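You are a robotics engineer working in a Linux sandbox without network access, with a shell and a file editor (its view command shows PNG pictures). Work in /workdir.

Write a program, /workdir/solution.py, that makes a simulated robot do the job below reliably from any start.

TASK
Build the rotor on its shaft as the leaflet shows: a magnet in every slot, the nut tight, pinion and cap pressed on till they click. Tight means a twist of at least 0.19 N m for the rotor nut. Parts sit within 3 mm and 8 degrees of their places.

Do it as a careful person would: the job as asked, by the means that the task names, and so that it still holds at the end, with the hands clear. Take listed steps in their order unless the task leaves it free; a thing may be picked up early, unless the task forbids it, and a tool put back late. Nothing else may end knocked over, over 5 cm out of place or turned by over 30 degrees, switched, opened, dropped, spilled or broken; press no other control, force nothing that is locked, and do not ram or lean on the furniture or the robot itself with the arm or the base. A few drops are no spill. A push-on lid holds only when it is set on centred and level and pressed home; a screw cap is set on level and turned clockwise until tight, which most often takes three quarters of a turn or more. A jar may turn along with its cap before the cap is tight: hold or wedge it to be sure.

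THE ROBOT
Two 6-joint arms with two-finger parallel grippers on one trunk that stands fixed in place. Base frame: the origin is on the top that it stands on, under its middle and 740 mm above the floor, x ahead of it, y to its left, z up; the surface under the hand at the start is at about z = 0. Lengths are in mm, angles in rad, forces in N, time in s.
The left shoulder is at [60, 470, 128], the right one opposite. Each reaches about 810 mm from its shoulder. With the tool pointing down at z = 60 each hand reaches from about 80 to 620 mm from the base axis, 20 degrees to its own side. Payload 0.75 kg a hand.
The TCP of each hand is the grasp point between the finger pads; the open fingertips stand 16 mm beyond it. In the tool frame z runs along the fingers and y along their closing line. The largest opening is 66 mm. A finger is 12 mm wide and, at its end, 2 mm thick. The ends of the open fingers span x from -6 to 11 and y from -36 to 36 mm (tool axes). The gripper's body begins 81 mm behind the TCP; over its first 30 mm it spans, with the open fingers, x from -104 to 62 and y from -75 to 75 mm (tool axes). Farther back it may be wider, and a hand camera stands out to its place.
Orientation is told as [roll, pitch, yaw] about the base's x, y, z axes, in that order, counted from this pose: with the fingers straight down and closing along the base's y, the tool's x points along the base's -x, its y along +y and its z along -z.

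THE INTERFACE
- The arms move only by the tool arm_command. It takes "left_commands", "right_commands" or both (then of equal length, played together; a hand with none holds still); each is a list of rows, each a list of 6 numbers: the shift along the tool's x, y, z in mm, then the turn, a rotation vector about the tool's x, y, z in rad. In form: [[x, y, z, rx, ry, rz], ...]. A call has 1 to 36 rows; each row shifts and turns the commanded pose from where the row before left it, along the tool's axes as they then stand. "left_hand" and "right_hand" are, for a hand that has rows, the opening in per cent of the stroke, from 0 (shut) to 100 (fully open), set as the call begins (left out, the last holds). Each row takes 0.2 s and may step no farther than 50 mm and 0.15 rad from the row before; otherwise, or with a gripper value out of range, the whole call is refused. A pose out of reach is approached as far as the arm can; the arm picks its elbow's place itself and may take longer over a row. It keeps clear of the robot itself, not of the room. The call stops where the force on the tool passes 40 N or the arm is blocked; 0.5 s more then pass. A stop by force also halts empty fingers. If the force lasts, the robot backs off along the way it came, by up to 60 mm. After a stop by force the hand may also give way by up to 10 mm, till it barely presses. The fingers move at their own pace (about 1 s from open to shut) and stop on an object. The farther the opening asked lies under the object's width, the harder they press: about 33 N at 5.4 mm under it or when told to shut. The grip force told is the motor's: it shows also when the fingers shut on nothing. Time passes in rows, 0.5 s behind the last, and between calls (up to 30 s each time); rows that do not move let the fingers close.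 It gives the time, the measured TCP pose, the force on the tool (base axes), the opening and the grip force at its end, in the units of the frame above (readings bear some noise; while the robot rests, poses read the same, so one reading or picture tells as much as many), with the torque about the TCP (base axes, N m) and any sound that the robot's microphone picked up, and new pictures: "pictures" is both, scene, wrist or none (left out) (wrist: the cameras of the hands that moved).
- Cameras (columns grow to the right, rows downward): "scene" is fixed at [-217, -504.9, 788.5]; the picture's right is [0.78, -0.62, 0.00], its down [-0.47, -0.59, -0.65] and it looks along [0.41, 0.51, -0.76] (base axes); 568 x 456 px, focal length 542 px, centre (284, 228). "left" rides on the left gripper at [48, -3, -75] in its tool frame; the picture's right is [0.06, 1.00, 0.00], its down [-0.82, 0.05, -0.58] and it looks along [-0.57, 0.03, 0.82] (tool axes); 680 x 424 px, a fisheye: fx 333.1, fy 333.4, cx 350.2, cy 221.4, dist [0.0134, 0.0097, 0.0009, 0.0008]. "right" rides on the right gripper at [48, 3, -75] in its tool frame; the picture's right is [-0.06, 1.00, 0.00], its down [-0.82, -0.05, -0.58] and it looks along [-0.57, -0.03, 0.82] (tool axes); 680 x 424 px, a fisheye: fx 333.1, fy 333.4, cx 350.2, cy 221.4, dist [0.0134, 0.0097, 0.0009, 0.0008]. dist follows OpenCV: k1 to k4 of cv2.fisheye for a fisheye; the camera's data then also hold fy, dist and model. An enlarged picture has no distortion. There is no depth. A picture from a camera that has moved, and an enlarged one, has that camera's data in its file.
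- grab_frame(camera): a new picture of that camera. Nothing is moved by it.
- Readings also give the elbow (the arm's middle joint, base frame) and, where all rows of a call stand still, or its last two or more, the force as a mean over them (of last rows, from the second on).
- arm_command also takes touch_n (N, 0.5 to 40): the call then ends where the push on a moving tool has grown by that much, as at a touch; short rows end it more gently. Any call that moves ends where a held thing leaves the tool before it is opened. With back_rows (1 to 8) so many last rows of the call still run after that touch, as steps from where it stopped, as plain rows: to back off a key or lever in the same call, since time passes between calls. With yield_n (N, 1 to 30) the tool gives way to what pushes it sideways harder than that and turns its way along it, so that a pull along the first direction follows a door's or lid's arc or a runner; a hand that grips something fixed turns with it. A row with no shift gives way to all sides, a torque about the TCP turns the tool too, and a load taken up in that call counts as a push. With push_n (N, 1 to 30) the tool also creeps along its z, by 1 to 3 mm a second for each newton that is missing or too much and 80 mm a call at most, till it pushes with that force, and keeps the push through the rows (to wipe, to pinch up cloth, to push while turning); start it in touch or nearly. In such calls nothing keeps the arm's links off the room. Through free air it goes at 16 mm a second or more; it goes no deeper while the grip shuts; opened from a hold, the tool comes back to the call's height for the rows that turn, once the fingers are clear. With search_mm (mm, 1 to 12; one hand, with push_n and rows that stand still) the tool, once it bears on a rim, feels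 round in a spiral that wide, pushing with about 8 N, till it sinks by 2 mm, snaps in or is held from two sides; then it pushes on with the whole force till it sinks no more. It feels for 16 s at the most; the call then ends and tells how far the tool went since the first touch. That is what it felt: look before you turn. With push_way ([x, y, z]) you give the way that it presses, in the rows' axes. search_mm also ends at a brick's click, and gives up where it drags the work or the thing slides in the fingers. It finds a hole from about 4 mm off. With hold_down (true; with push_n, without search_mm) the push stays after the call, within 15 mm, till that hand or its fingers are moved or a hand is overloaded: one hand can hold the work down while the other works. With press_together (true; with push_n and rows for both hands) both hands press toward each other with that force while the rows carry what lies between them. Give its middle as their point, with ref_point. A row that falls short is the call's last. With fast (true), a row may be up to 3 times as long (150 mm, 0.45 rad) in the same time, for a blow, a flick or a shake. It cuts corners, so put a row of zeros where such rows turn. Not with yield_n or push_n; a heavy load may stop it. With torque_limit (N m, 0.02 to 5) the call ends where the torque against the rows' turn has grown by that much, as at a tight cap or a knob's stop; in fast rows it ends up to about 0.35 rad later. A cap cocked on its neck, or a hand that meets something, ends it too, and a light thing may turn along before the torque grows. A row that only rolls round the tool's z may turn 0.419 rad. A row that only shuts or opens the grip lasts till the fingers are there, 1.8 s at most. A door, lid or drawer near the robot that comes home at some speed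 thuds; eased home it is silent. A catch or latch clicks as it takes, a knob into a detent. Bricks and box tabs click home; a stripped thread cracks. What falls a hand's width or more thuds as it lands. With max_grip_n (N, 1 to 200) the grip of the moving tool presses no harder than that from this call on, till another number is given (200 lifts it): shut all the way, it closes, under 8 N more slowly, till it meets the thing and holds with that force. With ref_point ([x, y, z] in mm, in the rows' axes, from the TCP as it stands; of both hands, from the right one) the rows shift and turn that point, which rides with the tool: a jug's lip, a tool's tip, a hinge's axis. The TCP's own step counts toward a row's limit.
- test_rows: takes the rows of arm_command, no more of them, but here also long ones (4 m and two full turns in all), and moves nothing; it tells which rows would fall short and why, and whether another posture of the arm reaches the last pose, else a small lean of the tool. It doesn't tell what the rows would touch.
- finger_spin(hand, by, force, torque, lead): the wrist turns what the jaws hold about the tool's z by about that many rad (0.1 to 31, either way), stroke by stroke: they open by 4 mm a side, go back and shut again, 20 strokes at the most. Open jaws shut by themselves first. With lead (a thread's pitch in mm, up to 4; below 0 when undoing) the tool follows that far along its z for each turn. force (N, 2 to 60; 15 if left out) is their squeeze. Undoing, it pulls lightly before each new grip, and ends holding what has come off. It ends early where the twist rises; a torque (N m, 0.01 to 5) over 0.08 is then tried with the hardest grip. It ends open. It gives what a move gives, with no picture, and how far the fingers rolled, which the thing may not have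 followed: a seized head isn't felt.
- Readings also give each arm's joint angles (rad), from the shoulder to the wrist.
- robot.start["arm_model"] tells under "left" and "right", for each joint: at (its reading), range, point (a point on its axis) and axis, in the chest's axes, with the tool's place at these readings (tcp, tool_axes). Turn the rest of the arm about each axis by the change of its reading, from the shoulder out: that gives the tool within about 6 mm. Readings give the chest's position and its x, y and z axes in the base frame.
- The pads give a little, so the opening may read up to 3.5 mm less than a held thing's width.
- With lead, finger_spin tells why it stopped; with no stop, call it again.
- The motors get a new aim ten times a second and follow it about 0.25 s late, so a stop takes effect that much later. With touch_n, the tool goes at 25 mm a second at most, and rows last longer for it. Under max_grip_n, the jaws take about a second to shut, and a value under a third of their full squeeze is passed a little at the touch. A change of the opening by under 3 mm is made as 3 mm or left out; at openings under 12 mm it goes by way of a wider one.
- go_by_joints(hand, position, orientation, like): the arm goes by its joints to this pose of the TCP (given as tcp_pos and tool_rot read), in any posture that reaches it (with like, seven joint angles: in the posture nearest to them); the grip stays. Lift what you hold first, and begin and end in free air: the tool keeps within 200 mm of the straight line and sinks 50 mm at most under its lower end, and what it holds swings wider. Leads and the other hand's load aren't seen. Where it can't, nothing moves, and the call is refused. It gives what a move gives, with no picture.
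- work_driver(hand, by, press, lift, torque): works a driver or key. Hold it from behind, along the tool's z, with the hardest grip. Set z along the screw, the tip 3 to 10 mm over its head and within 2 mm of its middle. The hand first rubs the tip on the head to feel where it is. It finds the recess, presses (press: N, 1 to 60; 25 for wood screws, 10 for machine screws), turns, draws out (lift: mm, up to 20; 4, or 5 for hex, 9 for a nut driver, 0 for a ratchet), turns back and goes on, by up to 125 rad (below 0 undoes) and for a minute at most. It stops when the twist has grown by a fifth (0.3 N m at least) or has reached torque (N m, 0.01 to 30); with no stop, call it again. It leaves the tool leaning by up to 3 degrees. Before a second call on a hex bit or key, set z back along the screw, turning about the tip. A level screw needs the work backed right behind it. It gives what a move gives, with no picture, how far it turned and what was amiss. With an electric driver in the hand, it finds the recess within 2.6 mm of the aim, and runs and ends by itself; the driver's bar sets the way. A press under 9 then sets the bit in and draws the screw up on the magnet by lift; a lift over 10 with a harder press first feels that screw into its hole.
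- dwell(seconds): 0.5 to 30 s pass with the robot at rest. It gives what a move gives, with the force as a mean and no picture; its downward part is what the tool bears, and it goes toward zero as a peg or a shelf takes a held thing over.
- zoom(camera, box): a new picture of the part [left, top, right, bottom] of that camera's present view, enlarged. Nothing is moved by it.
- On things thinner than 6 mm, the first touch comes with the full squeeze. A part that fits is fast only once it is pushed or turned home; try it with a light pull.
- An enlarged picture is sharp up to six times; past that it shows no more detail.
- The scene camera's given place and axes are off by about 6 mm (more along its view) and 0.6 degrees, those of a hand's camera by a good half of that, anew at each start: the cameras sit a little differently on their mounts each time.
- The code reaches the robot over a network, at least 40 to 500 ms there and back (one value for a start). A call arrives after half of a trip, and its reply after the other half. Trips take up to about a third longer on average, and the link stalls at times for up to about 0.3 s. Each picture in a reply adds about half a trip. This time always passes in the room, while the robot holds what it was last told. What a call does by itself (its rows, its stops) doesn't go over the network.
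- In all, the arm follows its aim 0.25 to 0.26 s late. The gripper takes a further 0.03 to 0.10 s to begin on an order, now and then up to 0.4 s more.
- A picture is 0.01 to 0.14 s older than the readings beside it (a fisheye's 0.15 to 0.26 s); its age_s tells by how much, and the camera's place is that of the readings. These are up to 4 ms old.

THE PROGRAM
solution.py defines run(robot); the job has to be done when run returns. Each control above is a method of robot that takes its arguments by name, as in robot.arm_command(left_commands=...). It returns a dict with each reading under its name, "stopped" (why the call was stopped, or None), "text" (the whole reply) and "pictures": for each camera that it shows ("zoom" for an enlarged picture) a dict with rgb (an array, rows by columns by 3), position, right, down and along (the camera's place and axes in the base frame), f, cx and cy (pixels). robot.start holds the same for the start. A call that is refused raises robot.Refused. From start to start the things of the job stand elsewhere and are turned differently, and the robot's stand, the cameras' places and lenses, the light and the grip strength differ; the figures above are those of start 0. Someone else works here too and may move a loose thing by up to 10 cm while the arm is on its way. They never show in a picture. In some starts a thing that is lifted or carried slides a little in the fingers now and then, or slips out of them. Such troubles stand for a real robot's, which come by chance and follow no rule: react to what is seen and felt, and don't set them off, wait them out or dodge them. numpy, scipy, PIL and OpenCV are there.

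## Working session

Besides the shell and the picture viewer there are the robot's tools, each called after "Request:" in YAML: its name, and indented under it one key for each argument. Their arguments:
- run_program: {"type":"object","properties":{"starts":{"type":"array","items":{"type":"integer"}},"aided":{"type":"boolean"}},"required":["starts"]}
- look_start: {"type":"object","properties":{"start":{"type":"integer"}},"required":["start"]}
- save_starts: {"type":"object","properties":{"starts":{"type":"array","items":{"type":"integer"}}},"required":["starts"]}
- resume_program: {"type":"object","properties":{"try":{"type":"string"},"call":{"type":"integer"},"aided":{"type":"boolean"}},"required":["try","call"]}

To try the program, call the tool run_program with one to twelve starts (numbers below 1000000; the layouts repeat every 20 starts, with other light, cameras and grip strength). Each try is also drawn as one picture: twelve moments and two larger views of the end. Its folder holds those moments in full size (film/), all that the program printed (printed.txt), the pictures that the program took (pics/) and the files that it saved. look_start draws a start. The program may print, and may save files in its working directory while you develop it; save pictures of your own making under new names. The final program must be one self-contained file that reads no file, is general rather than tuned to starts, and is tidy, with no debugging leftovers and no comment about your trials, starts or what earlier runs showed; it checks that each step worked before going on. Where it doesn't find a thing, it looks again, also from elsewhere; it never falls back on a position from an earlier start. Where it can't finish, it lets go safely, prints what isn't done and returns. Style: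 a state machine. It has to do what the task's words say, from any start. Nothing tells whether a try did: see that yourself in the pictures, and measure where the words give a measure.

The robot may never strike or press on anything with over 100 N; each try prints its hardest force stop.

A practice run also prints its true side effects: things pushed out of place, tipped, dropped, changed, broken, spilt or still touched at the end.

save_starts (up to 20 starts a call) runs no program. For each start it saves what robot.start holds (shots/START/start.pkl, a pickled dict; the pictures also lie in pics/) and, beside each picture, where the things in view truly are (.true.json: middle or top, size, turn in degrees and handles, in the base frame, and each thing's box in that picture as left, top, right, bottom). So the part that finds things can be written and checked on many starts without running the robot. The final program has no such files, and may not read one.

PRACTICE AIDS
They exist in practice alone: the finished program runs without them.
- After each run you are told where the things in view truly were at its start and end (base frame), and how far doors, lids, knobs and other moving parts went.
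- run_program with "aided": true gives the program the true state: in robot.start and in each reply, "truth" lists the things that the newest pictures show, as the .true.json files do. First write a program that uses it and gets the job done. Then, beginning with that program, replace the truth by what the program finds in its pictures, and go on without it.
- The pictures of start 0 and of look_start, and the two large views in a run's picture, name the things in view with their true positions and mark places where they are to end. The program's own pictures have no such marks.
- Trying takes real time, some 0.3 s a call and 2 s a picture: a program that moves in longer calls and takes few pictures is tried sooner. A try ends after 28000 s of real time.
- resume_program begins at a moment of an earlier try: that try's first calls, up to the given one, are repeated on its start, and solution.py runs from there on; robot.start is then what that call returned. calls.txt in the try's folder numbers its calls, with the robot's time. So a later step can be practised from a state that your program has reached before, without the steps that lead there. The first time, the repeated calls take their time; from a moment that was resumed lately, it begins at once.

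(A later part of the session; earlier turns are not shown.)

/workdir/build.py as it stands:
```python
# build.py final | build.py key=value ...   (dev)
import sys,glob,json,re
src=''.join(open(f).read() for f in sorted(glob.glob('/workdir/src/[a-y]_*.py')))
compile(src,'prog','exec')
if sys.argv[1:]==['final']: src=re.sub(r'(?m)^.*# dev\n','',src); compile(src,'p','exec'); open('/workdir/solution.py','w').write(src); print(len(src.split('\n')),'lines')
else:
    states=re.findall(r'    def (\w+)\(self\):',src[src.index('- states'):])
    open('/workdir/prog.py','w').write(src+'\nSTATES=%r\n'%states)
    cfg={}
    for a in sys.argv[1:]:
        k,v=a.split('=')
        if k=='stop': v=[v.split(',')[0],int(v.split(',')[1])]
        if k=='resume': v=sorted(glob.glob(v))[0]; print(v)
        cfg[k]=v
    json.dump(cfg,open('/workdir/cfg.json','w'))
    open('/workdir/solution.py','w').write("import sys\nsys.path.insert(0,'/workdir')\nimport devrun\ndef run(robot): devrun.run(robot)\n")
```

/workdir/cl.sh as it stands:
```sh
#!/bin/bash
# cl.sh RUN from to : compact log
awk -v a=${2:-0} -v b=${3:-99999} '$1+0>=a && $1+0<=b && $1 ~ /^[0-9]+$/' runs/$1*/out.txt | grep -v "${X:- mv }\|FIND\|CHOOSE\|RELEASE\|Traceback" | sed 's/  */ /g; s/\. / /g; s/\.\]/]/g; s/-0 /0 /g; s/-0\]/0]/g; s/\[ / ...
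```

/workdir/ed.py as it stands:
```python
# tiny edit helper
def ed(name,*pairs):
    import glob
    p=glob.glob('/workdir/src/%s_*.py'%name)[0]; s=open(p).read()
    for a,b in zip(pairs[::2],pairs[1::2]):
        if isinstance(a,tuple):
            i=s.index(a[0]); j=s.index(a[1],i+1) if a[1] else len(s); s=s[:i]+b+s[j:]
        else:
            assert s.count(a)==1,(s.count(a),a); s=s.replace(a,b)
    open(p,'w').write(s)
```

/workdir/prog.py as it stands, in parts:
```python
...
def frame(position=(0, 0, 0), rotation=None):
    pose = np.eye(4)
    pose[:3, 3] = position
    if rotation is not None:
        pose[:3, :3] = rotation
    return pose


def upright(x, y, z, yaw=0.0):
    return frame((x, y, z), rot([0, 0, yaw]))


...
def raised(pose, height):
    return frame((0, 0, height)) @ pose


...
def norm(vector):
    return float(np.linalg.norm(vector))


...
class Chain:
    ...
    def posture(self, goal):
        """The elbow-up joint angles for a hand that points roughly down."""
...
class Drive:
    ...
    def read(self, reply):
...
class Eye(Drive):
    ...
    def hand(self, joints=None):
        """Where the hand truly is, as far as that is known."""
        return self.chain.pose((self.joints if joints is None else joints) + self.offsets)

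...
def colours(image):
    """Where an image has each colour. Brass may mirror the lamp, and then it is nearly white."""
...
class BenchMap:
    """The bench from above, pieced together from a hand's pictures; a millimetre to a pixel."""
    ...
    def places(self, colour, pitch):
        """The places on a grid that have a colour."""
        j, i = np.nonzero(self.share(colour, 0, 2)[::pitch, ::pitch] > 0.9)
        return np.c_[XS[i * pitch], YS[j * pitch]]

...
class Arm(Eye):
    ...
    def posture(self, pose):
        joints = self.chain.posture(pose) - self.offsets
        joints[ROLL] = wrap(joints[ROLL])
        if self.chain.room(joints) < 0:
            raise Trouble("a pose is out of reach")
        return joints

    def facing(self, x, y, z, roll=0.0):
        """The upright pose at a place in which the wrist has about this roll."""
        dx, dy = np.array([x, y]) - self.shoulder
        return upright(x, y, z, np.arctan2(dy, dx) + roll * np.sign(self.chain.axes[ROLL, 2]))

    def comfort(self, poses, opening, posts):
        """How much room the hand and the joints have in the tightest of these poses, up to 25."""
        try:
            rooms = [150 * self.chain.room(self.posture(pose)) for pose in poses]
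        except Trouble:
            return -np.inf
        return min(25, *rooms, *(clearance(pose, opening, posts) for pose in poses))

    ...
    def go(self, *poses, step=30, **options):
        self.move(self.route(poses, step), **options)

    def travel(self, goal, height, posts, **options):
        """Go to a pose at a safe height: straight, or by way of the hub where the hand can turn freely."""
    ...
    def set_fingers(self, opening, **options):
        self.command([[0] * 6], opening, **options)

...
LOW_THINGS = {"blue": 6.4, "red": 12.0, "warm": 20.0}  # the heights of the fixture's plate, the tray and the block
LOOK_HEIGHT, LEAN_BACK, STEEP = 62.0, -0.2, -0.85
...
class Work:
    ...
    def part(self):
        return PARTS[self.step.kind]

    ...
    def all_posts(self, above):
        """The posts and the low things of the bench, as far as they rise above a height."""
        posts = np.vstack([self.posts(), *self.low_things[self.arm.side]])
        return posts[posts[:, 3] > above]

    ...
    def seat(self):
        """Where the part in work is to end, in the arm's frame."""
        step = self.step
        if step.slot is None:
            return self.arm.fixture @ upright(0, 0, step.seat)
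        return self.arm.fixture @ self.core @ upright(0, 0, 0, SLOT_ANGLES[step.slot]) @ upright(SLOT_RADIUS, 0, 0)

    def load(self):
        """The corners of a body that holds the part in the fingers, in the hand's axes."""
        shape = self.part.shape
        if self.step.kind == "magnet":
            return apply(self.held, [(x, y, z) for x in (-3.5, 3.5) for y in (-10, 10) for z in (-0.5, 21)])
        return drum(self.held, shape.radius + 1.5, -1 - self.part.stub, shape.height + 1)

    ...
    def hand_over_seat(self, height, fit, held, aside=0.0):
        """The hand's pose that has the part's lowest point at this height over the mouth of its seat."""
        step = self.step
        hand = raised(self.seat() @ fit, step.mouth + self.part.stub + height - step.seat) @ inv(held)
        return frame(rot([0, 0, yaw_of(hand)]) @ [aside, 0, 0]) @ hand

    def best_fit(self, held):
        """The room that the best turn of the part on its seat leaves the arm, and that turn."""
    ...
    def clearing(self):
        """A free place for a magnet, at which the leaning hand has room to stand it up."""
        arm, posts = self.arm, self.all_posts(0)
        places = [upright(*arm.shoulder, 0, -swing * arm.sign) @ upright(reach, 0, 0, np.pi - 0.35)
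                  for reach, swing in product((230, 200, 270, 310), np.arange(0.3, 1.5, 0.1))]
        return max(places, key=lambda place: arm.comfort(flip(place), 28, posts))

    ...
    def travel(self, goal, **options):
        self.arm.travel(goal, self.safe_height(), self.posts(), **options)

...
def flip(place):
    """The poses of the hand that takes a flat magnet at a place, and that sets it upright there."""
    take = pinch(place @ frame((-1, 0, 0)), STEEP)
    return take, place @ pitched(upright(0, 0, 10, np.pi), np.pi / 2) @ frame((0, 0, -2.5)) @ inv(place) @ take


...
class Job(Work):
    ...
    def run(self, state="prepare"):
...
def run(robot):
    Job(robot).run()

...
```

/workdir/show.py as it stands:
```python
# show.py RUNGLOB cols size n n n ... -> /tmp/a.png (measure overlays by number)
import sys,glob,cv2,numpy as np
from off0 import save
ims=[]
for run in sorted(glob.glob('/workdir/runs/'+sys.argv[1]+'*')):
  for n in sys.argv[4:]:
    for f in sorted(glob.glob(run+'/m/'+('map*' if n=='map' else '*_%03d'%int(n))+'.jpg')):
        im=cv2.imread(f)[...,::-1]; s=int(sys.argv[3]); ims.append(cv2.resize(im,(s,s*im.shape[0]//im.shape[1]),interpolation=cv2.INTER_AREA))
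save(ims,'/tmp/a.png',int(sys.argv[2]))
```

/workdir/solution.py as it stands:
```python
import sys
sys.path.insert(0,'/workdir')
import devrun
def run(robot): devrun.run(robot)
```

```bash
cd /workdir && python3 - <<'E'
from ed import ed
ed('h','''upright(reach, 0, 0, np.pi - 0.35)
                  for reach, swing in product((230, 200, 270, 310), np.arange(0.3, 1.5, 0.1))]''','''upright(reach, 0, 0, np.pi + yaw)
                  for yaw, reach, swing in product((0.7, -0.7, 1.2, -1.2), (230, 200, 270), np.arange(0.2, 1.5, 0.15))]''','-0.2, -0.85','-0.2, -0.88','frame((-1, 0, 0)), STEEP','frame((-2, 0, 0)), STEEP')
E
python3 build.py && python3 - <<'E'
import glob,pickle,numpy as np,devrun,cv2,json,os,time
from prog import *
np.set_printoptions(suppress=True,precision=2,linewidth=200)
for d in sorted(glob.glob('runs/03[89]_*'))[:22]:
    job=devrun.Up(open(sorted(glob.glob(d+'/ck/*choose_2.*'))[0],'rb')).load()[1]; job.low_things={}
    out=[]
    for side,k in (('right',1),('left',3)):
        f=sorted(glob.glob(d+'/m/map*'))[k]; b=BenchMap.__new__(BenchMap); b.image=cv2.imread(f)[...,::-1].astype(np.float32); b.seen=b.image.sum(2)>15; b.colours=colours(b.image)
        job.arm=arm=job.arms[side]; job.low_things[side]=[(x, y, 5, top) for colour, top in LOW_THINGS.items() for x, y in b.places(colour, 6)]
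        c=job.clearing()
        out.append('%s %.0f f%.1f'%(c[:2,3].round(),arm.comfort(flip(c),28,job.all_posts(0)),arm.posture(flip(c)[0])[3]))
    print(d[-2:],*out)
E
```

```text
60 [ 286. -424.] 25 f-0.3 [325. 416.] 25 f0.3
61 [ 286. -424.] 25 f0.4 [325. 416.] 25 f0.3
62 [ 286. -424.] 25 f-0.3 [285. 424.] 25 f0.2
63 [ 286. -424.] 25 f-0.4 [285. 424.] 25 f0.3
64 [ 286. -424.] 25 f-0.3 [285. 424.] 25 f0.3
65 [ 325. -416.] 25 f-0.3 [286. 424.] 25 f0.4
66 [ 285. -424.] 25 f-0.3 [325. 416.] 25 f0.3
67 [ 285. -424.] 25 f0.3 [285. 424.] 25 f0.3
68 [ 285. -424.] 25 f-0.4 [285. 424.] 25 f0.3
69 [ 285. -424.] 25 f-0.3 [325. 416.] 25 f0.4
70 [ 325. -416.] 25 f-0.4 [285. 425.] 25 f0.3
73 [ 325. -416.] 25 f0.4 [285. 424.] 25 f0.3
71 [ 286. -424.] 25 f-0.3 [324. 416.] 25 f0.4
72 [ 286. -424.] 25 f-0.4 [285. 424.] 25 f0.3
74 [ 286. -424.] 25 f0.6 [285. 424.] 25 f0.3
75 [ 286. -424.] 25 f-0.3 [325. 416.] 25 f0.3
76 [ 286. -424.] 25 f-0.3 [285. 424.] 25 f0.3
77 [ 286. -424.] 25 f-0.3 [324. 416.] 25 f0.3
78 [ 325. -416.] 25 f-0.3 [285. 424.] 25 f0.3
79 [ 286. -424.] 25 f0.3 [325. 416.] 25 f0.4
80 [ 286. -424.] 25 f-0.3 [324. 416.] 25 f0.3
81 [ 325. -416.] 25 f0.4 [325. 416.] 25 f0.3
```

```bash
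cd /workdir && python3 - <<'E'
from ed import ed
ed('h','''                  for yaw, reach, swing in product((0.7, -0.7, 1.2, -1.2), (230, 200, 270), np.arange(0.2, 1.5, 0.15))]''','''                  for swing, yaw, reach in product((0.5, 0.35, 0.7, 0.2, 1, 1.3), (0.7, -0.7, 1.2, -1.2), (230, 270))]''')
E
tail -2 runs/040_start76/calls.txt | cut -c1-200; ls runs/040_start76/ck | tail -2
cat > x1.py <<'E'
job.arm.read(R.start); job.arm.order=None; job.held=None; job.low_things={}; R.n=194
job.spots=[s for s in job.spots if s.kind!='magnet']; job.emptied=set(range(12))
job.run('survey')
E
python3 build.py "resume=runs/040_start76/ck/017*pick*" exec=x1.py stop=choose,8
```

```text
193 425.0 s arm_command
194 425.2 s grab_frame
0170_find_2.pkl
0172_pick_2.pkl
runs/040_start76/ck/0172_pick_2.pkl
```

```bash
cd /workdir && python3 build.py "resume=runs/040_start76/ck/017*pick*" exec=x1.py stop=choose,15
```

```text
runs/040_start76/ck/0172_pick_2.pkl
```

Request:
resume_program:
  try: "040_start76"
  call: 194

```text
start 76: the program ran to its end; ended at 841 s after 224 calls; force stops 0; side effects: none; picture: runs/041_start76/film.png
truly, at the start (base frame, mm): brass end ring middle [85.0, 108.0, 4.0], turned 163.0 degrees; brass end ring middle [48.0, 324.0, 4.0], turned -175.0 degrees; slotted rotor core middle [212.0, 179.0, 10.0], turned 176.0 degrees; slotted rotor core middle [179.0, 289.0, 10.0], turned -178.0 degrees; rotor magnet middle [80.0, -89.0, 16.0], turned -86.0 degrees; rotor magnet middle [83.0, -125.0, 16.0], turned -86.0 degrees; rotor magnet middle [85.0, -161.0, 16.0], turned -86.0 degrees; rotor magnet middle [88.0, -197.0, 16.0], turned -86.0 degrees; rotor magnet middle [90.0, -232.0, 16.0], turned -86.0 degrees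; rotor magnet middle [92.0, -268.0, 16.0], turned -86.0 degrees; rotor magnet middle [146.0, -84.0, 16.0], turned -86.0 degrees; rotor magnet middle [149.0, -120.0, 16.0], turned -86.0 degrees; rotor magnet middle [151.0, -156.0, 16.0], turned -86.0 degrees; rotor magnet middle [153.0, -192.0, 16.0], turned -86.0 degrees; rotor magnet middle [156.0, -228.0, 16.0], turned -86.0 degrees; rotor magnet middle [158.0, -264.0, 16.0], turned -86.0 degrees
truly, at the end (base frame, mm): brass end ring middle [201.0, 41.0, 50.0], turned 179.0 degrees; brass end ring middle [48.0, 324.0, 4.0], turned -175.0 degrees; slotted rotor core middle [200.0, 41.0, 64.0], turned 178.0 degrees; slotted rotor core middle [179.0, 289.0, 10.0], turned -178.0 degrees; rotor magnet middle [124.0, -29.0, 15.0], turned -118.0 degrees; rotor magnet middle [132.0, -23.0, 3.0], turned 38.0 degrees; rotor magnet middle [112.0, -121.0, 22.0], turned -97.0 degrees; rotor magnet middle [-30.0, -216.0, 10.0], turned -79.0 degrees; rotor magnet middle [89.0, -223.0, 15.0], turned 10.0 degrees; rotor magnet middle [93.0, -268.0, 16.0], turned -86.0 degrees; rotor magnet middle [146.0, -84.0, 16.0], turned -86.0 degrees; rotor magnet middle [207.0, -8.0, 7.0], turned 90.0 degrees; rotor magnet middle [183.0, 31.0, 77.0], turned -152.0 degrees; rotor magnet middle [268.0, -362.0, 10.0], turned 68.0 degrees; rotor magnet middle [176.0, -23.0, 10.0], turned -136.0 degrees; rotor magnet middle [295.0, -93.0, 3.0], turned 37.0 degrees
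Not done (the magnet does not enter): magnet, magnet, magnet, magnet, magnet, magnet, core, magnet, magnet, magnet, magnet, magnet, magnet, ring, nut, pinion, bearing, cap
```

```bash
cd /workdir && W=150 ./cl.sh 041 194 420 | head -120
```

```text
 194 0.0 SURVEY 2 magnet
 203 438.1 FETCH 2 magnet
 205 441.9 see 001 r bench r13 q0.86 v1.00 s1 hand[0.2 -0.4 1.4 -1.1 -3.1 -0.2] own[-0.8 4.4 -6.7 0.5 3.1 172.8]
 207 447.0 see 002 r bench r13 q0.96 v1.00 s0 hand[-0.6 0.2 0.1 0.4 1.4 0 ] own[0.3 1.3 -0.2 1.3 1.4 1.6]
 215 470.0 STAND_UP 2 magnet
 217 475.2 see 003 r bench r13 q0.92 v1.00 s1 hand[-0.8 -0.9 -0.3 -3.4 3.4 -1.3] own[0.2 -1.4 -0.7 -1.2 -12.3 -3.4]
 228 511.9 see 004 r bench r10 q0.99 v1.00 s0 hand[-0.4 0.2 -0.3 0.6 1.7 0.4] own[0.1 0.6 0 0.1 0 -7.9]
 228 511.9 PICK 2 magnet
 233 520.6 see 005 r hand r10 q0.97 v1.00 s2 hand[0 0 0 0 0 0] own[0.6 0 0.4 0.1 3.1 1.4]
 233 520.6 CARRY 2 magnet
 235 528.6 see 006 r hand r10 q0.90 v1.00 s0 hand[0 0 0 0 0 0] own[0.1 0 -0.2 0.1 1.6 -0.5]
 235 528.6 see 007 r fixture r28 q0.70 v0.37 s0 hand[0.8 1.9 0.1 4.2 -5.9 2.1] own[0 0 0 0 0 0.5]
 235 528.6 ENTER 2 magnet
 238 532.5 see 008 r hand r10 q0.95 v1.00 s0 hand[0 0 0 0 0 0] own[0 0 0 0 1 0.4]
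 238 532.5 see 009 r fixture r28 q0.78 v0.43 s0 hand[0.1 0 -0.1 0.4 -0.8 0 ] own[0 0 0 0.1 0 -0.3]
 240 537.3 = miss [0.33 -0.12]
 240 537.3 = sunk -14.971
 240 537.3 ENTER 2 magnet
 244 542.7 see 010 r hand r10 q0.74 v1.00 s0 hand[0 0 0 0 0 0] own[0.2 0.1 0.6 -0.4 1 15 ]
 244 542.7 see 011 r fixture r28 q0.79 v0.41 s0 hand[0 0 0.1 0.4 0.4 0.2] own[0 0 0 0 0.1 -0.9]
 246 547.4 = miss [0.15 -0.1 ]
 246 547.4 = sunk -15.806
 246 547.4 ENTER 2 magnet
 251 554.5 see 012 r hand r10 q0.66 v1.00 s0 FAIL
 251 554.5 see 013 r hand r10 q1.00 v1.00 s2 hand[0 0 0 0 0 0] own[-1.8 0 0.4 -0.8 96.3 4.4]
 251 554.5 see 014 r fixture r28 q0.77 v0.45 s0 hand[0 -0.2 0 -0.2 0 0.6] own[0 -0.1 0 0.2 0 -3.9]
 254 558.5 see 015 r hand r10 q0.99 v1.00 s0 hand[0 0 0 0 0 0] own[0 0 0 0 0.3 -0.7]
 254 558.5 see 016 r fixture r28 q0.84 v0.51 s0 hand[-0.2 -0.1 -0.1 0.3 0.3 0 ] own[0 0 0 0.3 -0.1 0.4]
 256 563.3 = miss [-0.33 -0.03]
 256 563.3 = sunk -15.221
 256 563.3 ENTER 2 magnet
 260 568.9 see 017 r hand r10 q0.68 v1.00 s1 FAIL
 260 568.9 see 018 r hand r10 q1.00 v1.00 s2 hand[0 0 0 0 0 0] own[-1.4 0 0.9 -0.9 85.6 2.8]
 260 568.9 see 019 r fixture r28 q0.82 v0.48 s0 hand[0.1 0.1 0.2 0.8 -0.5 0.1] own[0 0 0 0.1 0.1 -1.5]
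 265 576.3 see 020 r hand r10 q0.99 v1.00 s0 hand[0 0 0 0 0 0] own[0 0 0 -0.1 1.2 -1.4]
 265 576.3 see 021 r fixture r28 q0.83 v0.61 s0 hand[-0.1 -0.2 -0.1 -0.8 0.4 0.2] own[0 0 0 0.1 -0.1 -0.2]
 267 581.0 = miss [-0.17 -0.33]
 267 581.0 = sunk -14.71
 267 581.0 ENTER 2 magnet
 269 583.2 see 022 r hand r10 q0.58 v1.00 s2 FAIL
 269 583.2 see 023 r hand r10 q1.00 v1.00 s3 hand[0 0 0 0 0 0] own[-1.9 0 1.5 -0.9 123.2 -1.2]
 269 583.2 see 024 r fixture r28 q0.85 v0.55 s0 hand[0 0.1 -0.1 0 -0.2 0.3] own[0 0 0 -0.1 -0.1 -1 ]
 271 585.5 see 025 r hand r10 q1.00 v1.00 s0 hand[0 0 0 0 0 0] own[0 0 -0.2 0 1.8 -0.4]
 271 585.5 see 026 r fixture r28 q0.82 v0.73 s0 hand[-0.3 -0.2 -0.1 -0.9 0.3 0.5] own[0 0 0 0.1 -0.2 -0.1]
 273 590.2 = miss [-0.1 -0.26]
 273 590.2 = sunk -15.577
 273 590.2 ENTER 2 magnet
 277 595.8 see 027 r hand r10 q0.57 v1.00 s2 FAIL
 277 595.8 see 028 r hand r10 q1.00 v1.00 s1 hand[0 0 0 0 0 0] own[-1.1 0 1.2 -0.9 82.2 -1.7]
 277 595.8 see 029 r fixture r28 q0.83 v0.73 s1 hand[0.1 -0.1 0.1 0.2 -0.3 0.3] own[0 -0.1 0 0.2 0 -3.7]
 279 600.6 = miss [-0.28 -0.5 ]
 279 600.6 = sunk -15.433
 279 600.6 ENTER 2 magnet
 286 611.4 see 030 r hand r10 q0.78 v1.00 s9 hand[0 0 0 -0.1 0.3 -0.1] own[-0.9 0 1.5 0 13.8 1.7]
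 286 611.4 see 031 r fixture r28 q0.84 v0.84 s0 hand[0.2 -0.1 -0.1 -0.4 -0.2 0.4] own[0 0 0 -0.2 -0.1 -3.7]
 288 616.3 = miss [-0.53 -0.01]
 288 616.3 = sunk -15.528
 288 616.3 ENTER 2 magnet
 290 618.4 see 032 r hand r10 q0.59 v1.00 s3 FAIL
 290 618.4 see 033 r hand r10 q0.96 v1.00 s5 hand[0 0 0 0 0 0] own[-1.4 0 1.1 0.7 174.5 3 ]
 290 618.4 see 034 r fixture r28 q0.84 v0.78 s0 hand[-0.2 0.1 0 0 0.2 0.6] own[0 0 0 0 -0.2 -1.7]
 292 623.2 = miss [-0.17 0.21]
 292 623.2 = sunk -13.832
 292 623.2 ENTER 2 magnet
 296 629.0 see 035 r hand r10 q0.93 v1.00 s1 hand[0 0 0 0 0.1 0 ] own[-0.2 0 0.4 0.1 5.4 0.3]
 296 629.0 see 036 r fixture r28 q0.82 v0.88 s0 hand[-0.4 -0.1 0.2 -0.8 0.2 1.1] own[0 0 0 0.1 -0.4 0.8]
 300 634.7 see 037 r hand r10 q0.86 v1.00 s0 hand[0 0 0 0 0 0] own[0.1 0 -0.1 -0.1 2.6 -1.9]
 300 634.7 see 038 r fixture r28 q0.82 v0.90 s0 hand[-0.2 -0.1 -0.2 -0.2 0.1 0.2] own[0 0 0 0.2 -0.1 0.3]
 302 639.4 = miss [0.36 0.42]
 302 639.4 = sunk -16.931
 302 639.4 ENTER 2 magnet
 306 645.0 see 039 r hand r10 q0.96 v1.00 s2 hand[0 0 0 0 0.1 0 ] own[-0.5 0 -1.6 0 3.2 -7.2]
 306 645.0 see 040 r fixture r28 q0.81 v0.93 s1 hand[0.2 -0.2 0.1 -0.1 -0.3 -0.1] own[0 -0.1 0 0 -0.2 -2.1]
 308 649.7 = miss [0.52 -0.3 ]
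 308 649.7 = sunk -15.53
 308 649.7 ENTER 2 magnet
 317 663.9 see 041 r hand r10 q0.74 v1.00 s5 hand[0 0 0 0 0.2 -0.1] own[-0.8 0.1 1.9 -0.2 7.7 14 ]
 317 663.9 see 042 r fixture r28 q0.81 v0.92 s0 hand[0 0.2 0 0.3 -0.2 0.2] own[0 0.1 0 -0.3 0 -0.3]
 321 669.6 see 043 r hand r10 q0.72 v1.00 s1 FAIL
 321 669.6 see 044 r hand r10 q0.93 v1.00 s1 hand[0 0 0 0 0 0] own[-0.4 -0.1 -0.5 1.5 73.3 -4.7]
 321 669.6 see 045 r fixture r28 q0.81 v0.94 s0 hand[0.1 -0.1 0 -0.1 -0.2 -0.1] own[0 0 0 -0.1 -0.1 -0.2]
 326 677.1 see 046 r hand r10 q0.97 v1.00 s0 hand[0 0 0 0 0 0] own[0 0 -0.1 0 0.3 -1.5]
 326 677.1 see 047 r fixture r28 q0.82 v0.93 s0 hand[-0.2 -0.1 0 -0.5 0.3 0.4] own[0 0 0 0.1 -0.2 -0.2]
 328 681.8 = miss [-0.01 -0.62]
 328 681.8 = sunk -15.927
 328 681.8 ENTER 2 magnet
 333 689.1 see 048 r hand r10 q0.91 v1.00 s0 hand[0 0 0 0 0 0] own[0 0 0.1 -0.1 0.4 -2.6]
 333 689.1 see 049 r fixture r28 q0.82 v0.93 s1 hand[-0.1 0.1 -0.1 0 0.1 0.2] own[0 0.1 0 -0.2 0.1 0.7]
 335 693.9 = miss [-0.25 -0.12]
 335 693.9 = sunk -15.977
 335 693.9 ENTER 2 magnet
 344 708.2 see 050 r hand r10 q0.91 v1.00 s0 hand[0 0 0 0 0 0] own[0 0 0 0 1 -1.1]
 344 708.2 see 051 r fixture r28 q0.83 v0.94 s0 hand[-0.2 0 -0.1 0.1 0.1 0.2] own[0 0 0 0.3 -0.1 -1.2]
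 348 713.8 see 052 r hand r10 q0.90 v1.00 s0 hand[0 0 0 0 0 0] own[0 0 -0.1 -0.1 -0.7 -3.1]
 348 713.8 see 053 r fixture r28 q0.82 v0.95 s1 hand[0.2 0 0.2 0.2 -0.4 -0.2] own[0 -0.1 0 0.1 -0.4 -0.3]
 350 718.5 = miss [-0.35 -0.19]
 350 718.5 = sunk -14.84
 350 718.5 ENTER 2 magnet
 353 722.4 see 054 r hand r10 q0.95 v1.00 s2 hand[0 0 0 0 0.1 0 ] own[-0.4 0 0.9 0.1 6.1 5.9]
 353 722.4 see 055 r fixture r28 q0.82 v0.93 s0 hand[0.1 -0.1 0 -0.2 0 -0.1] own[0 0 0 -0.1 0 -0.7]
 355 727.1 = miss [-0.41 -0.05]
 355 727.1 = sunk -16.651
 355 727.1 ENTER 2 magnet
 362 737.7 see 056 r hand r10 q0.93 v1.00 s1 hand[0 0 0 0 0.1 0 ] own[0 0 0 0 5 -1]
 362 737.7 see 057 r fixture r28 q0.83 v0.94 s0 hand[0.1 -0.1 0 -0.1 0 -0.1] own[0 0 0 -0.1 0.2 -0.9]
 364 742.5 = miss [0.08 -0.55]
 364 742.5 = sunk -16.162
 364 742.5 ENTER 2 magnet
 371 753.2 see 058 r hand r10 q0.95 v1.00 s3 hand[0 0 0 0 0 0] own[0.8 0 -1.2 0 0.1 0.1]
 371 753.2 see 059 r fixture r28 q0.83 v0.97 s1 hand[-0.1 0.2 0.1 0.5 0 0.3] own[-0.1 0 0 -0.1 -0.2 0.7]
 373 755.4 see 060 r hand r10 q0.97 v1.00 s0 hand[0 0 0 0 0 0] own[0 0 0 -0.1 0.8 -0.9]
 373 755.4 see 061 r fixture r28 q0.82 v0.95 s0 hand[0 -0.1 -0.1 -0.3 0.1 0 ] own[0 0 0 -0.2 0.2 -0.3]
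 375 760.1 = miss [0.07 -0.2 ]
 375 760.1 = sunk -16.014
 375 760.1 ENTER 2 magnet
 379 765.7 see 062 r hand r10 q0.93 v1.00 s0 hand[0 0 0 0 0 0] own[0 0 -0.1 0 0.4 -0.4]
 379 765.7 see 063 r fixture r28 q0.83 v0.95 s0 hand[0 0.1 0.1 0.2 0 0 ] own[0 0 0 0 -0.1 -0.1]
 381 770.5 = miss [-0.13 -0.01]
 381 770.5 = sunk -14.581
 381 770.5 ENTER 2 magnet
```

View /workdir/runs/041_start76/film.png

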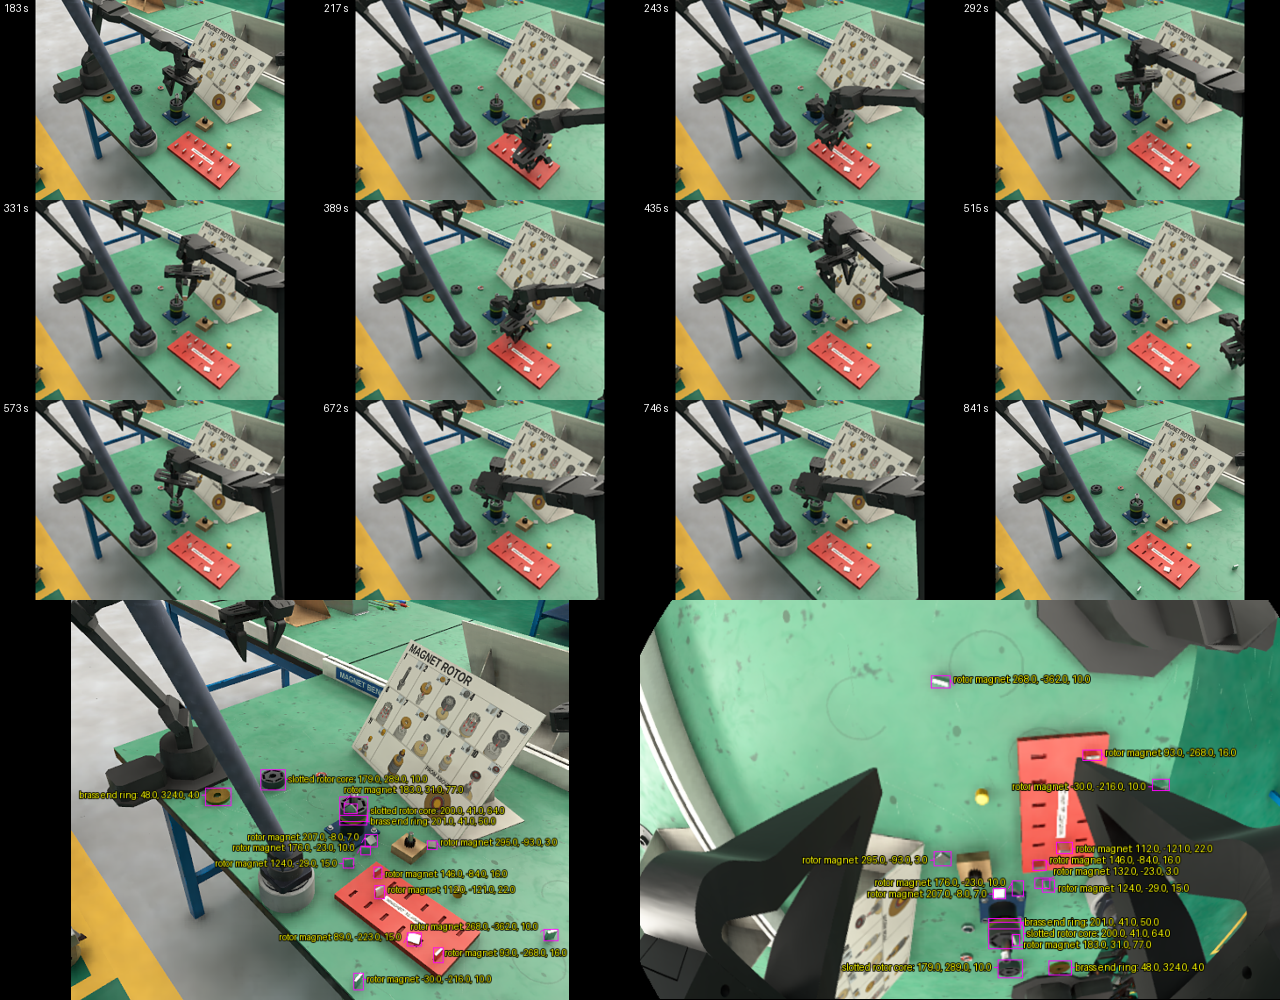

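```bash
cd /workdir && python3 - <<'E'
from ed import ed
ed('i','''        self.held, arm.weight = None, 0.0
        if arm.width < self.part.opening - 3:''','''        if self.held is not None:
            self.at_seat, self.proud = norm((arm.hand() - self.seat())[:2, 3]) < 45, 0.0
        self.held, arm.weight = None, 0.0
        if arm.width < self.part.opening - 3:''')
E
cat > x1.py <<'E'
job.arm.read(R.start); job.arm.order=None; job.low_things={}; R.n=194
job.spots=[s for s in job.spots if s.kind!='magnet']; job.emptied=set(range(12))
job.held=job.part.grip.copy()
job.travel(job.hand_over_seat(22,job.best_fit(job.held)[1],job.held),opening=0)
job.run('recover')
E
python3 build.py "resume=runs/040_start76/ck/017*pick*" exec=x1.py stop=choose,15
cat > fl.sh <<'E'
#!/bin/bash
# fl.sh RUN : one-line flow with failures
for f in runs/$1*/out.txt; do echo; echo -n "$(basename $(dirname $f)): "; awk '$3 ~ /^[A-Z_]+$/ && $3!="TEXT" && $3!="TROUBLE" {s=tolower(substr($3,1,3)); if ($3=="CHOOSE"&&$4!=d){d=$4; printf "\n%s@%s:",$4,$1} if (s!="cho") printf " %s",s; if(s=="fet")printf "%s",$1} /FAIL/{printf "[F%s %s]",$4,$8} $3=="TROUBLE"{$1=$2=$3=""; printf " <%s>",substr($0,4)} /Error/{print}' $f | grep -v ": fin pic car ent low ins$" | tr '\n' ';'; done; echo
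E
chmod +x fl.sh
```

```text
runs/040_start76/ck/0172_pick_2.pkl
```

Request:
resume_program:
  try: "040_start76"
  call: 194

```text
start 76: the program ran to its end; ended at 881 s after 245 calls; force stops 0; side effects: none; picture: runs/042_start76/film.png
truly, at the start (base frame, mm): brass end ring middle [85.0, 108.0, 4.0], turned 163.0 degrees; brass end ring middle [48.0, 324.0, 4.0], turned -175.0 degrees; slotted rotor core middle [212.0, 179.0, 10.0], turned 176.0 degrees; slotted rotor core middle [179.0, 289.0, 10.0], turned -178.0 degrees; rotor magnet middle [80.0, -89.0, 16.0], turned -86.0 degrees; rotor magnet middle [83.0, -125.0, 16.0], turned -86.0 degrees; rotor magnet middle [85.0, -161.0, 16.0], turned -86.0 degrees; rotor magnet middle [88.0, -197.0, 16.0], turned -86.0 degrees; rotor magnet middle [90.0, -232.0, 16.0], turned -86.0 degrees; rotor magnet middle [92.0, -268.0, 16.0], turned -86.0 degrees; rotor magnet middle [146.0, -84.0, 16.0], turned -86.0 degrees; rotor magnet middle [149.0, -120.0, 16.0], turned -86.0 degrees; rotor magnet middle [151.0, -156.0, 16.0], turned -86.0 degrees; rotor magnet middle [153.0, -192.0, 16.0], turned -86.0 degrees; rotor magnet middle [156.0, -228.0, 16.0], turned -86.0 degrees; rotor magnet middle [158.0, -264.0, 16.0], turned -86.0 degrees
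truly, at the end (base frame, mm): brass end ring middle [201.0, 41.0, 50.0], turned 178.0 degrees; brass end ring middle [48.0, 324.0, 4.0], turned -175.0 degrees; slotted rotor core middle [200.0, 41.0, 64.0], turned 178.0 degrees; slotted rotor core middle [179.0, 289.0, 10.0], turned -178.0 degrees; rotor magnet middle [124.0, -29.0, 15.0], turned -118.0 degrees; rotor magnet middle [132.0, -23.0, 3.0], turned 38.0 degrees; rotor magnet middle [112.0, -121.0, 22.0], turned -97.0 degrees; rotor magnet middle [-30.0, -216.0, 10.0], turned -79.0 degrees; rotor magnet middle [89.0, -223.0, 15.0], turned 10.0 degrees; rotor magnet middle [93.0, -268.0, 16.0], turned -86.0 degrees; rotor magnet middle [146.0, -84.0, 16.0], turned -86.0 degrees; rotor magnet middle [207.0, -8.0, 7.0], turned 90.0 degrees; rotor magnet middle [183.0, 31.0, 77.0], turned -152.0 degrees; rotor magnet middle [266.0, -361.0, 10.0], turned 69.0 degrees; rotor magnet middle [176.0, -23.0, 10.0], turned -136.0 degrees; rotor magnet middle [295.0, -93.0, 3.0], turned 37.0 degrees
Not done (the magnet does not enter): magnet, magnet, magnet, magnet, magnet, magnet, core, magnet, magnet, magnet, magnet, magnet, magnet, ring, nut, pinion, bearing, cap
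```

```bash
cd /workdir && W=150 ./cl.sh 042 194 216; python3 show.py 042 3 400 1 2 3 4 5 6
```

```text
 196 430.4 RECOVER 2 magnet
 198 432.7 INSPECT 2 magnet
 200 434.4 see 001 r fixture r28 q0.82 v0.66 s0 hand[0.5 0.7 0.8 3.4 -3.7 0.7] own[0 0 0 0.2 -0.1 -1.6]
 200 434.4 see 002 r fixture r10 q0.33 v1.00 s5 FAIL
 200 434.4 see 003 r fixture r10 q0.28 v1.00 s10 FAIL
 202 437.3 see 004 r fixture r28 q0.85 v0.80 s0 hand[-0.1 0.1 -0.3 0.1 0.6 0 ] own[0 0 0 0 0.1 0.2]
 202 437.3 see 005 r fixture r10 q0.29 v1.00 s4 FAIL
 202 437.3 see 006 r fixture r10 q0.27 v1.00 s12 FAIL
 204 439.5 see 007 r fixture r28 q0.84 v0.72 s0 hand[0 -0.1 -0.1 -0.1 0 -0.1] own[0 0 0 0.2 -0.1 -0.6]
 204 439.5 see 008 r fixture r10 q0.35 v1.00 s4 FAIL
 204 439.5 see 009 r fixture r10 q0.34 v1.00 s13 FAIL
 206 442.0 see 010 r fixture r28 q0.86 v0.87 s0 hand[0.1 -0.2 0.2 0.2 -0.1 -0.1] own[0 0 0 0.2 0 0.4]
 206 442.0 see 011 r fixture r10 q0.33 v1.00 s7 FAIL
 206 442.0 see 012 r fixture r10 q0.35 v1.00 s19 FAIL
 208 444.2 see 013 r fixture r28 q0.83 v0.74 s0 hand[0 0.1 0 0.2 -0.1 0.1] own[0 0 0 0.1 0 0.2]
 208 444.2 see 014 r fixture r10 q0.29 v1.00 s5 FAIL
 208 444.2 see 015 r fixture r10 q0.19 v1.00 s10 FAIL
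 208 444.2 TROUBLE the magnet is not on its seat
 208 444.2 RECOVER 2 magnet
 209 445.7 SURVEY 2 magnet
```

View /tmp/a.png

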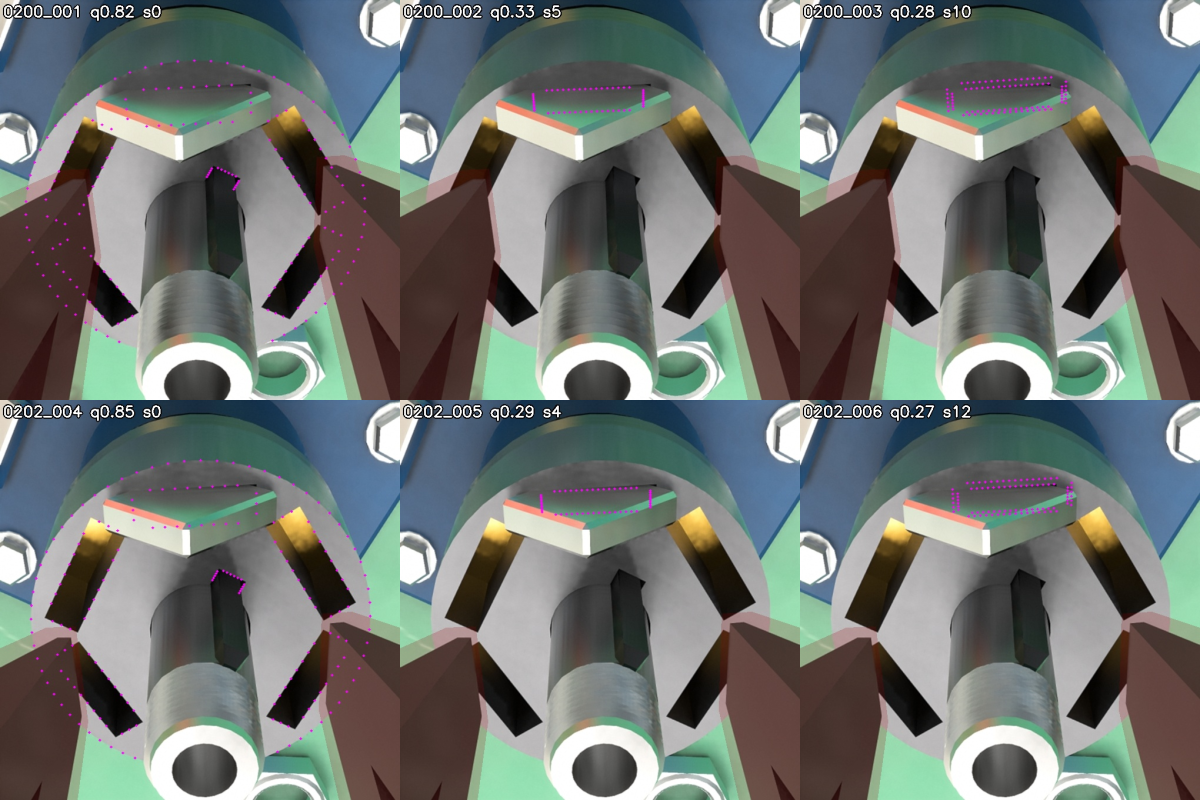

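```bash
cd /workdir && cat > x1.py <<'E'
job.arm.read(R.start); job.arm.order=None; job.low_things={}; R.n=194
job.spots=[s for s in job.spots if s.kind!='magnet']; job.emptied=set(range(12))
job.held=job.part.grip.copy(); arm=job.arm
h=job.hand_over_seat(22,job.best_fit(job.held)[1],job.held); job.held=None
job.travel(h,opening=40); arm.go(raised(h,77-h[2,3]),step=5); arm.set_fingers(0); log('w',arm.width)
job.travel(arm.facing(250,-290,30)); arm.set_fingers(40)
job.run('survey')
E
python3 build.py "resume=runs/040_start76/ck/017*pick*" exec=x1.py stop=choose,15
```

```text
runs/040_start76/ck/0172_pick_2.pkl
```

Request:
resume_program:
  try: "040_start76"
  call: 194

```text
start 76: the program ran to its end; ended at 2001 s after 658 calls; force stops 0; side effects: none; picture: runs/043_start76/film.png
truly, at the start (base frame, mm): brass end ring middle [85.0, 108.0, 4.0], turned 163.0 degrees; brass end ring middle [48.0, 324.0, 4.0], turned -175.0 degrees; slotted rotor core middle [212.0, 179.0, 10.0], turned 176.0 degrees; slotted rotor core middle [179.0, 289.0, 10.0], turned -178.0 degrees; rotor magnet middle [80.0, -89.0, 16.0], turned -86.0 degrees; rotor magnet middle [83.0, -125.0, 16.0], turned -86.0 degrees; rotor magnet middle [85.0, -161.0, 16.0], turned -86.0 degrees; rotor magnet middle [88.0, -197.0, 16.0], turned -86.0 degrees; rotor magnet middle [90.0, -232.0, 16.0], turned -86.0 degrees; rotor magnet middle [92.0, -268.0, 16.0], turned -86.0 degrees; rotor magnet middle [146.0, -84.0, 16.0], turned -86.0 degrees; rotor magnet middle [149.0, -120.0, 16.0], turned -86.0 degrees; rotor magnet middle [151.0, -156.0, 16.0], turned -86.0 degrees; rotor magnet middle [153.0, -192.0, 16.0], turned -86.0 degrees; rotor magnet middle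 [156.0, -228.0, 16.0], turned -86.0 degrees; rotor magnet middle [158.0, -264.0, 16.0], turned -86.0 degrees
truly, at the end (base frame, mm): brass end ring middle [200.0, 40.0, 50.0], turned -180.0 degrees; brass end ring middle [48.0, 324.0, 4.0], turned -175.0 degrees; slotted rotor core middle [200.0, 40.0, 64.0], turned -178.0 degrees; slotted rotor core middle [200.0, 40.0, 84.0], turned -178.0 degrees; rotor magnet middle [112.0, -122.0, 22.0], turned -97.0 degrees; rotor magnet middle [258.0, -379.0, 3.0], turned -55.0 degrees; rotor magnet middle [182.0, 29.0, 84.0], turned -149.0 degrees; rotor magnet middle [207.0, -8.0, 7.0], turned 90.0 degrees; rotor magnet middle [266.0, -350.0, 3.0], turned 159.0 degrees; rotor magnet middle [201.0, 19.0, 84.0], turned -87.0 degrees; pinion bearing middle [278.0, 229.0, 5.0], turned -72.0 degrees; rotor nut middle [267.0, 102.0, 5.0], turned -66.0 degrees; sun pinion middle [245.0, -75.0, 30.0], turned -85.0 degrees; retaining cap middle [230.0, -206.0, 8.0], turned -102.0 degrees; rotor shaft middle [200.0, 40.0, 63.0], turned -180.0 degrees; magnet comb middle [120.0, -177.0, 6.0], turned -86.0 degrees
Not done (the right arm was stopped): magnet, magnet, magnet, magnet, ring, nut, pinion, bearing, cap
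```

```bash
cd /workdir; ./fl.sh 043 | cut -c1-3500; grep " w " runs/043*/out.txt; grep TEXT runs/043*/out.txt | cut -c1-170 | head -20
```

```text
043_start76:  sur;2@208: fet208 sta fin pic car ent low ins;3@246: sur fet254 sta fin pic car ent low ins;4@299: sur fet307 sta fin pic car ent low ins;5@351: sur fet359[F034 q0.25][F035 q0.19] fet361[F037 q0.48] sta fin pic car ent low ins;6@412: sur fet420 sta fin pic car ent ent ent low ins;7@479: sur fet488[F064 q0.30][F065 q0.25] fet490[F066 q0.31][F067 q0.30] fet492[F068 q0.49] fin pic car ent low ins;9@544: sur fet553[F086 q0.41] fin pic car ent low ins;10@584: sur fet592[F097 q0.29][F098 q0.25] fet594[F099 q0.32][F100 q0.35] fet596[F101 q0.30] fin pic car ent low ins;11@634: sur fet642[F114 q0.29][F115 q0.25] fet644[F116 q0.30][F117 q0.33] fet647[F118 q0.52][F119 q0.45] fet650[F120 q0.38] <the right arm was stopped> rec sur fet669[F123 q0.20][F124 q0.55] fet671[F125 q0.27][F126 q0.36] fet673[F127 q0.46][F128 q0.50] fet675[F129 q0.41][F130 q0.49] fet677[F131 q0.32] fin[F134 q0.62] fet692 rec sur fet702[F135 q0.44][F136 q0.36] fet704[F137 q0.19][F138 q0.30] fet706[F139 q0.17][F140 q0.14] fet708[F141 q0.29][F142 q0.45] fet710 rec sur fin[F143 q0.43] fin[F144 q0.35] fin[F145 q0.35] fin[F146 q0.42] fin[F147 q0.44] fin[F148 q0.44] fin[F149 q0.45] fin[F150 q0.39] fin[F151 q0.43] fin[F152 q0.49] fin[F153 q0.43] fin[F154 q0.42] fet745[F155 q0.28][F156 q0.25] fet747[F157 q0.31][F158 q0.33] fet749[F159 q0.29][F160 q0.55] fet752[F161 q0.00][F162 q0.16] fet755[F163 q0.34][F164 q0.55] fet758 rec sur fin[F165 q0.36] fin[F166 q0.38] fin[F167 q0.42] fin[F168 q0.38] fin[F169 q0.42] fin[F170 q0.38] fin[F171 q0.35] fin[F172 q0.38] fin[F173 q0.35] fin[F174 q0.41] fin[F175 q0.36] fin[F176 q0.39] fet791[F177 q0.40] fin[F180 q0.66] fet805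 <the right arm was stopped> rec sur fet816 <the fingers missed the fallen magnet> rec sur fet834[F183 q0.43][F184 q0.36] fet836 rec sur fet846[F185 q0.00][F186 q0.00] fet848 rec sur <no magnet is to be found> giv fin <the right arm was stopped>;
 198  434.3 w 24.6
 658 1523.3   TEXT arm_command stopped in row 18 (right hand): the held thing left the tool; the commanded pose is now the measured one heard: thud | stopped in row 18 (r
 807 1904.8   TEXT arm_command None right hand out of reach, approached as far as the arm can: row 11 (row 11: the arm would meet the robot's body; short by 4.0 mm and 0.
 852 2000.9   TEXT arm_command None right hand out of reach, approached as far as the arm can: row 5 (row 5: the arm would meet the robot's body; short by 16.0 mm and 0.0
```

```bash
cd /workdir && W=140 ./cl.sh 043 650 694 | grep -v "FETCH\|q0.[0-4]" ; W=140 ./cl.sh 043 791 826| grep -v "q0.[0-4]"; python3 show.py 043 4 300 118 119 121 124 128 130 132 134 160 164 178 180
```

```text
 652 1503.5 see 121 r bench r10 q0.88 v1.00 s1 hand[1.4 -0.2 1.4 -0.4 -8.8 -0.4] own[-6.7 3.9 1.6 -6 13.8 752.7]
 654 1507.5 see 122 r bench r10 q0.92 v1.00 s4 hand[3.3 -0.1 4 -0.2 -17.2 -0.4] own[1.8 1.8 -1.9 -17.7 15.8 -1 ]
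 658 1523.3 TEXT arm_command stopped in row 18 (right hand): the held thing left the tool; the commanded pose is now the measured one heard:
 658 1523.3 TROUBLE the right arm was stopped
 658 1523.3 RECOVER 11 magnet
 660 1526.0 SURVEY 11 magnet
 671 1552.8 see 124 r bench r10 q0.55 v1.00 s2 FAIL
 675 1564.5 see 128 r bench r10 q0.50 v1.00 s3 FAIL
 679 1576.1 see 132 r bench r10 q0.80 v1.00 s0 hand[0.3 0.8 0.3 3.6 -2.1 -0.8] own[-0.7 -0.8 0.3 -5.6 1.2 1226.6]
 681 1581.1 see 133 r bench r10 q0.85 v1.00 s2 hand[2 0.4 -1 0.6 -10.2 -3.8] own[-0.2 -0.9 1.4 -19.6 4.9 0.3]
 692 1617.2 see 134 r bench r10 q0.62 v1.00 s1 FAIL
 692 1617.2 RECOVER 11 magnet
 693 1618.6 SURVEY 11 magnet
 791 1858.8 FETCH 11 magnet
 793 1863.6 see 178 r bench r10 q0.99 v1.00 s1 hand[-1.2 -0.5 -1 4.2 11.5 -6.1] own[-5.3 -10.3 -2.6 10.1 4.5 -1405.3]
 795 1868.1 see 179 r bench r10 q0.85 v1.00 s0 hand[0.5 0.6 2.3 -1 -2.6 3.8] own[0.5 -0.1 -0.6 2.9 4.2 -6.3]
 805 1896.6 see 180 r bench r10 q0.66 v1.00 s1 FAIL
 805 1896.6 FETCH 11 magnet
 807 1904.8 TEXT arm_command None right hand out of reach, approached as far as the arm can: row 11 (row 11: the arm would meet the robot's 
 807 1904.8 TROUBLE the right arm was stopped
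 807 1904.8 RECOVER 11 magnet
 808 1905.8 SURVEY 11 magnet
 816 1922.0 FETCH 11 magnet
 818 1927.7 see 181 r bench r13 q0.99 v1.00 s1 hand[-0.7 1.4 0.1 11.1 3.1 -7.1] own[4.1 3.6 -2.4 -11.1 -0.4 1186.6]
 821 1937.4 see 182 r bench r13 q0.85 v1.00 s2 hand[1.4 -0.8 1.5 4.5 -6.6 3.5] own[1.2 -1.7 -1.3 6.1 -11.7 1.7]
 823 1942.6 TROUBLE the fingers missed the fallen magnet
 823 1942.6 RECOVER 11 magnet
 825 1945.3 SURVEY 11 magnet
```

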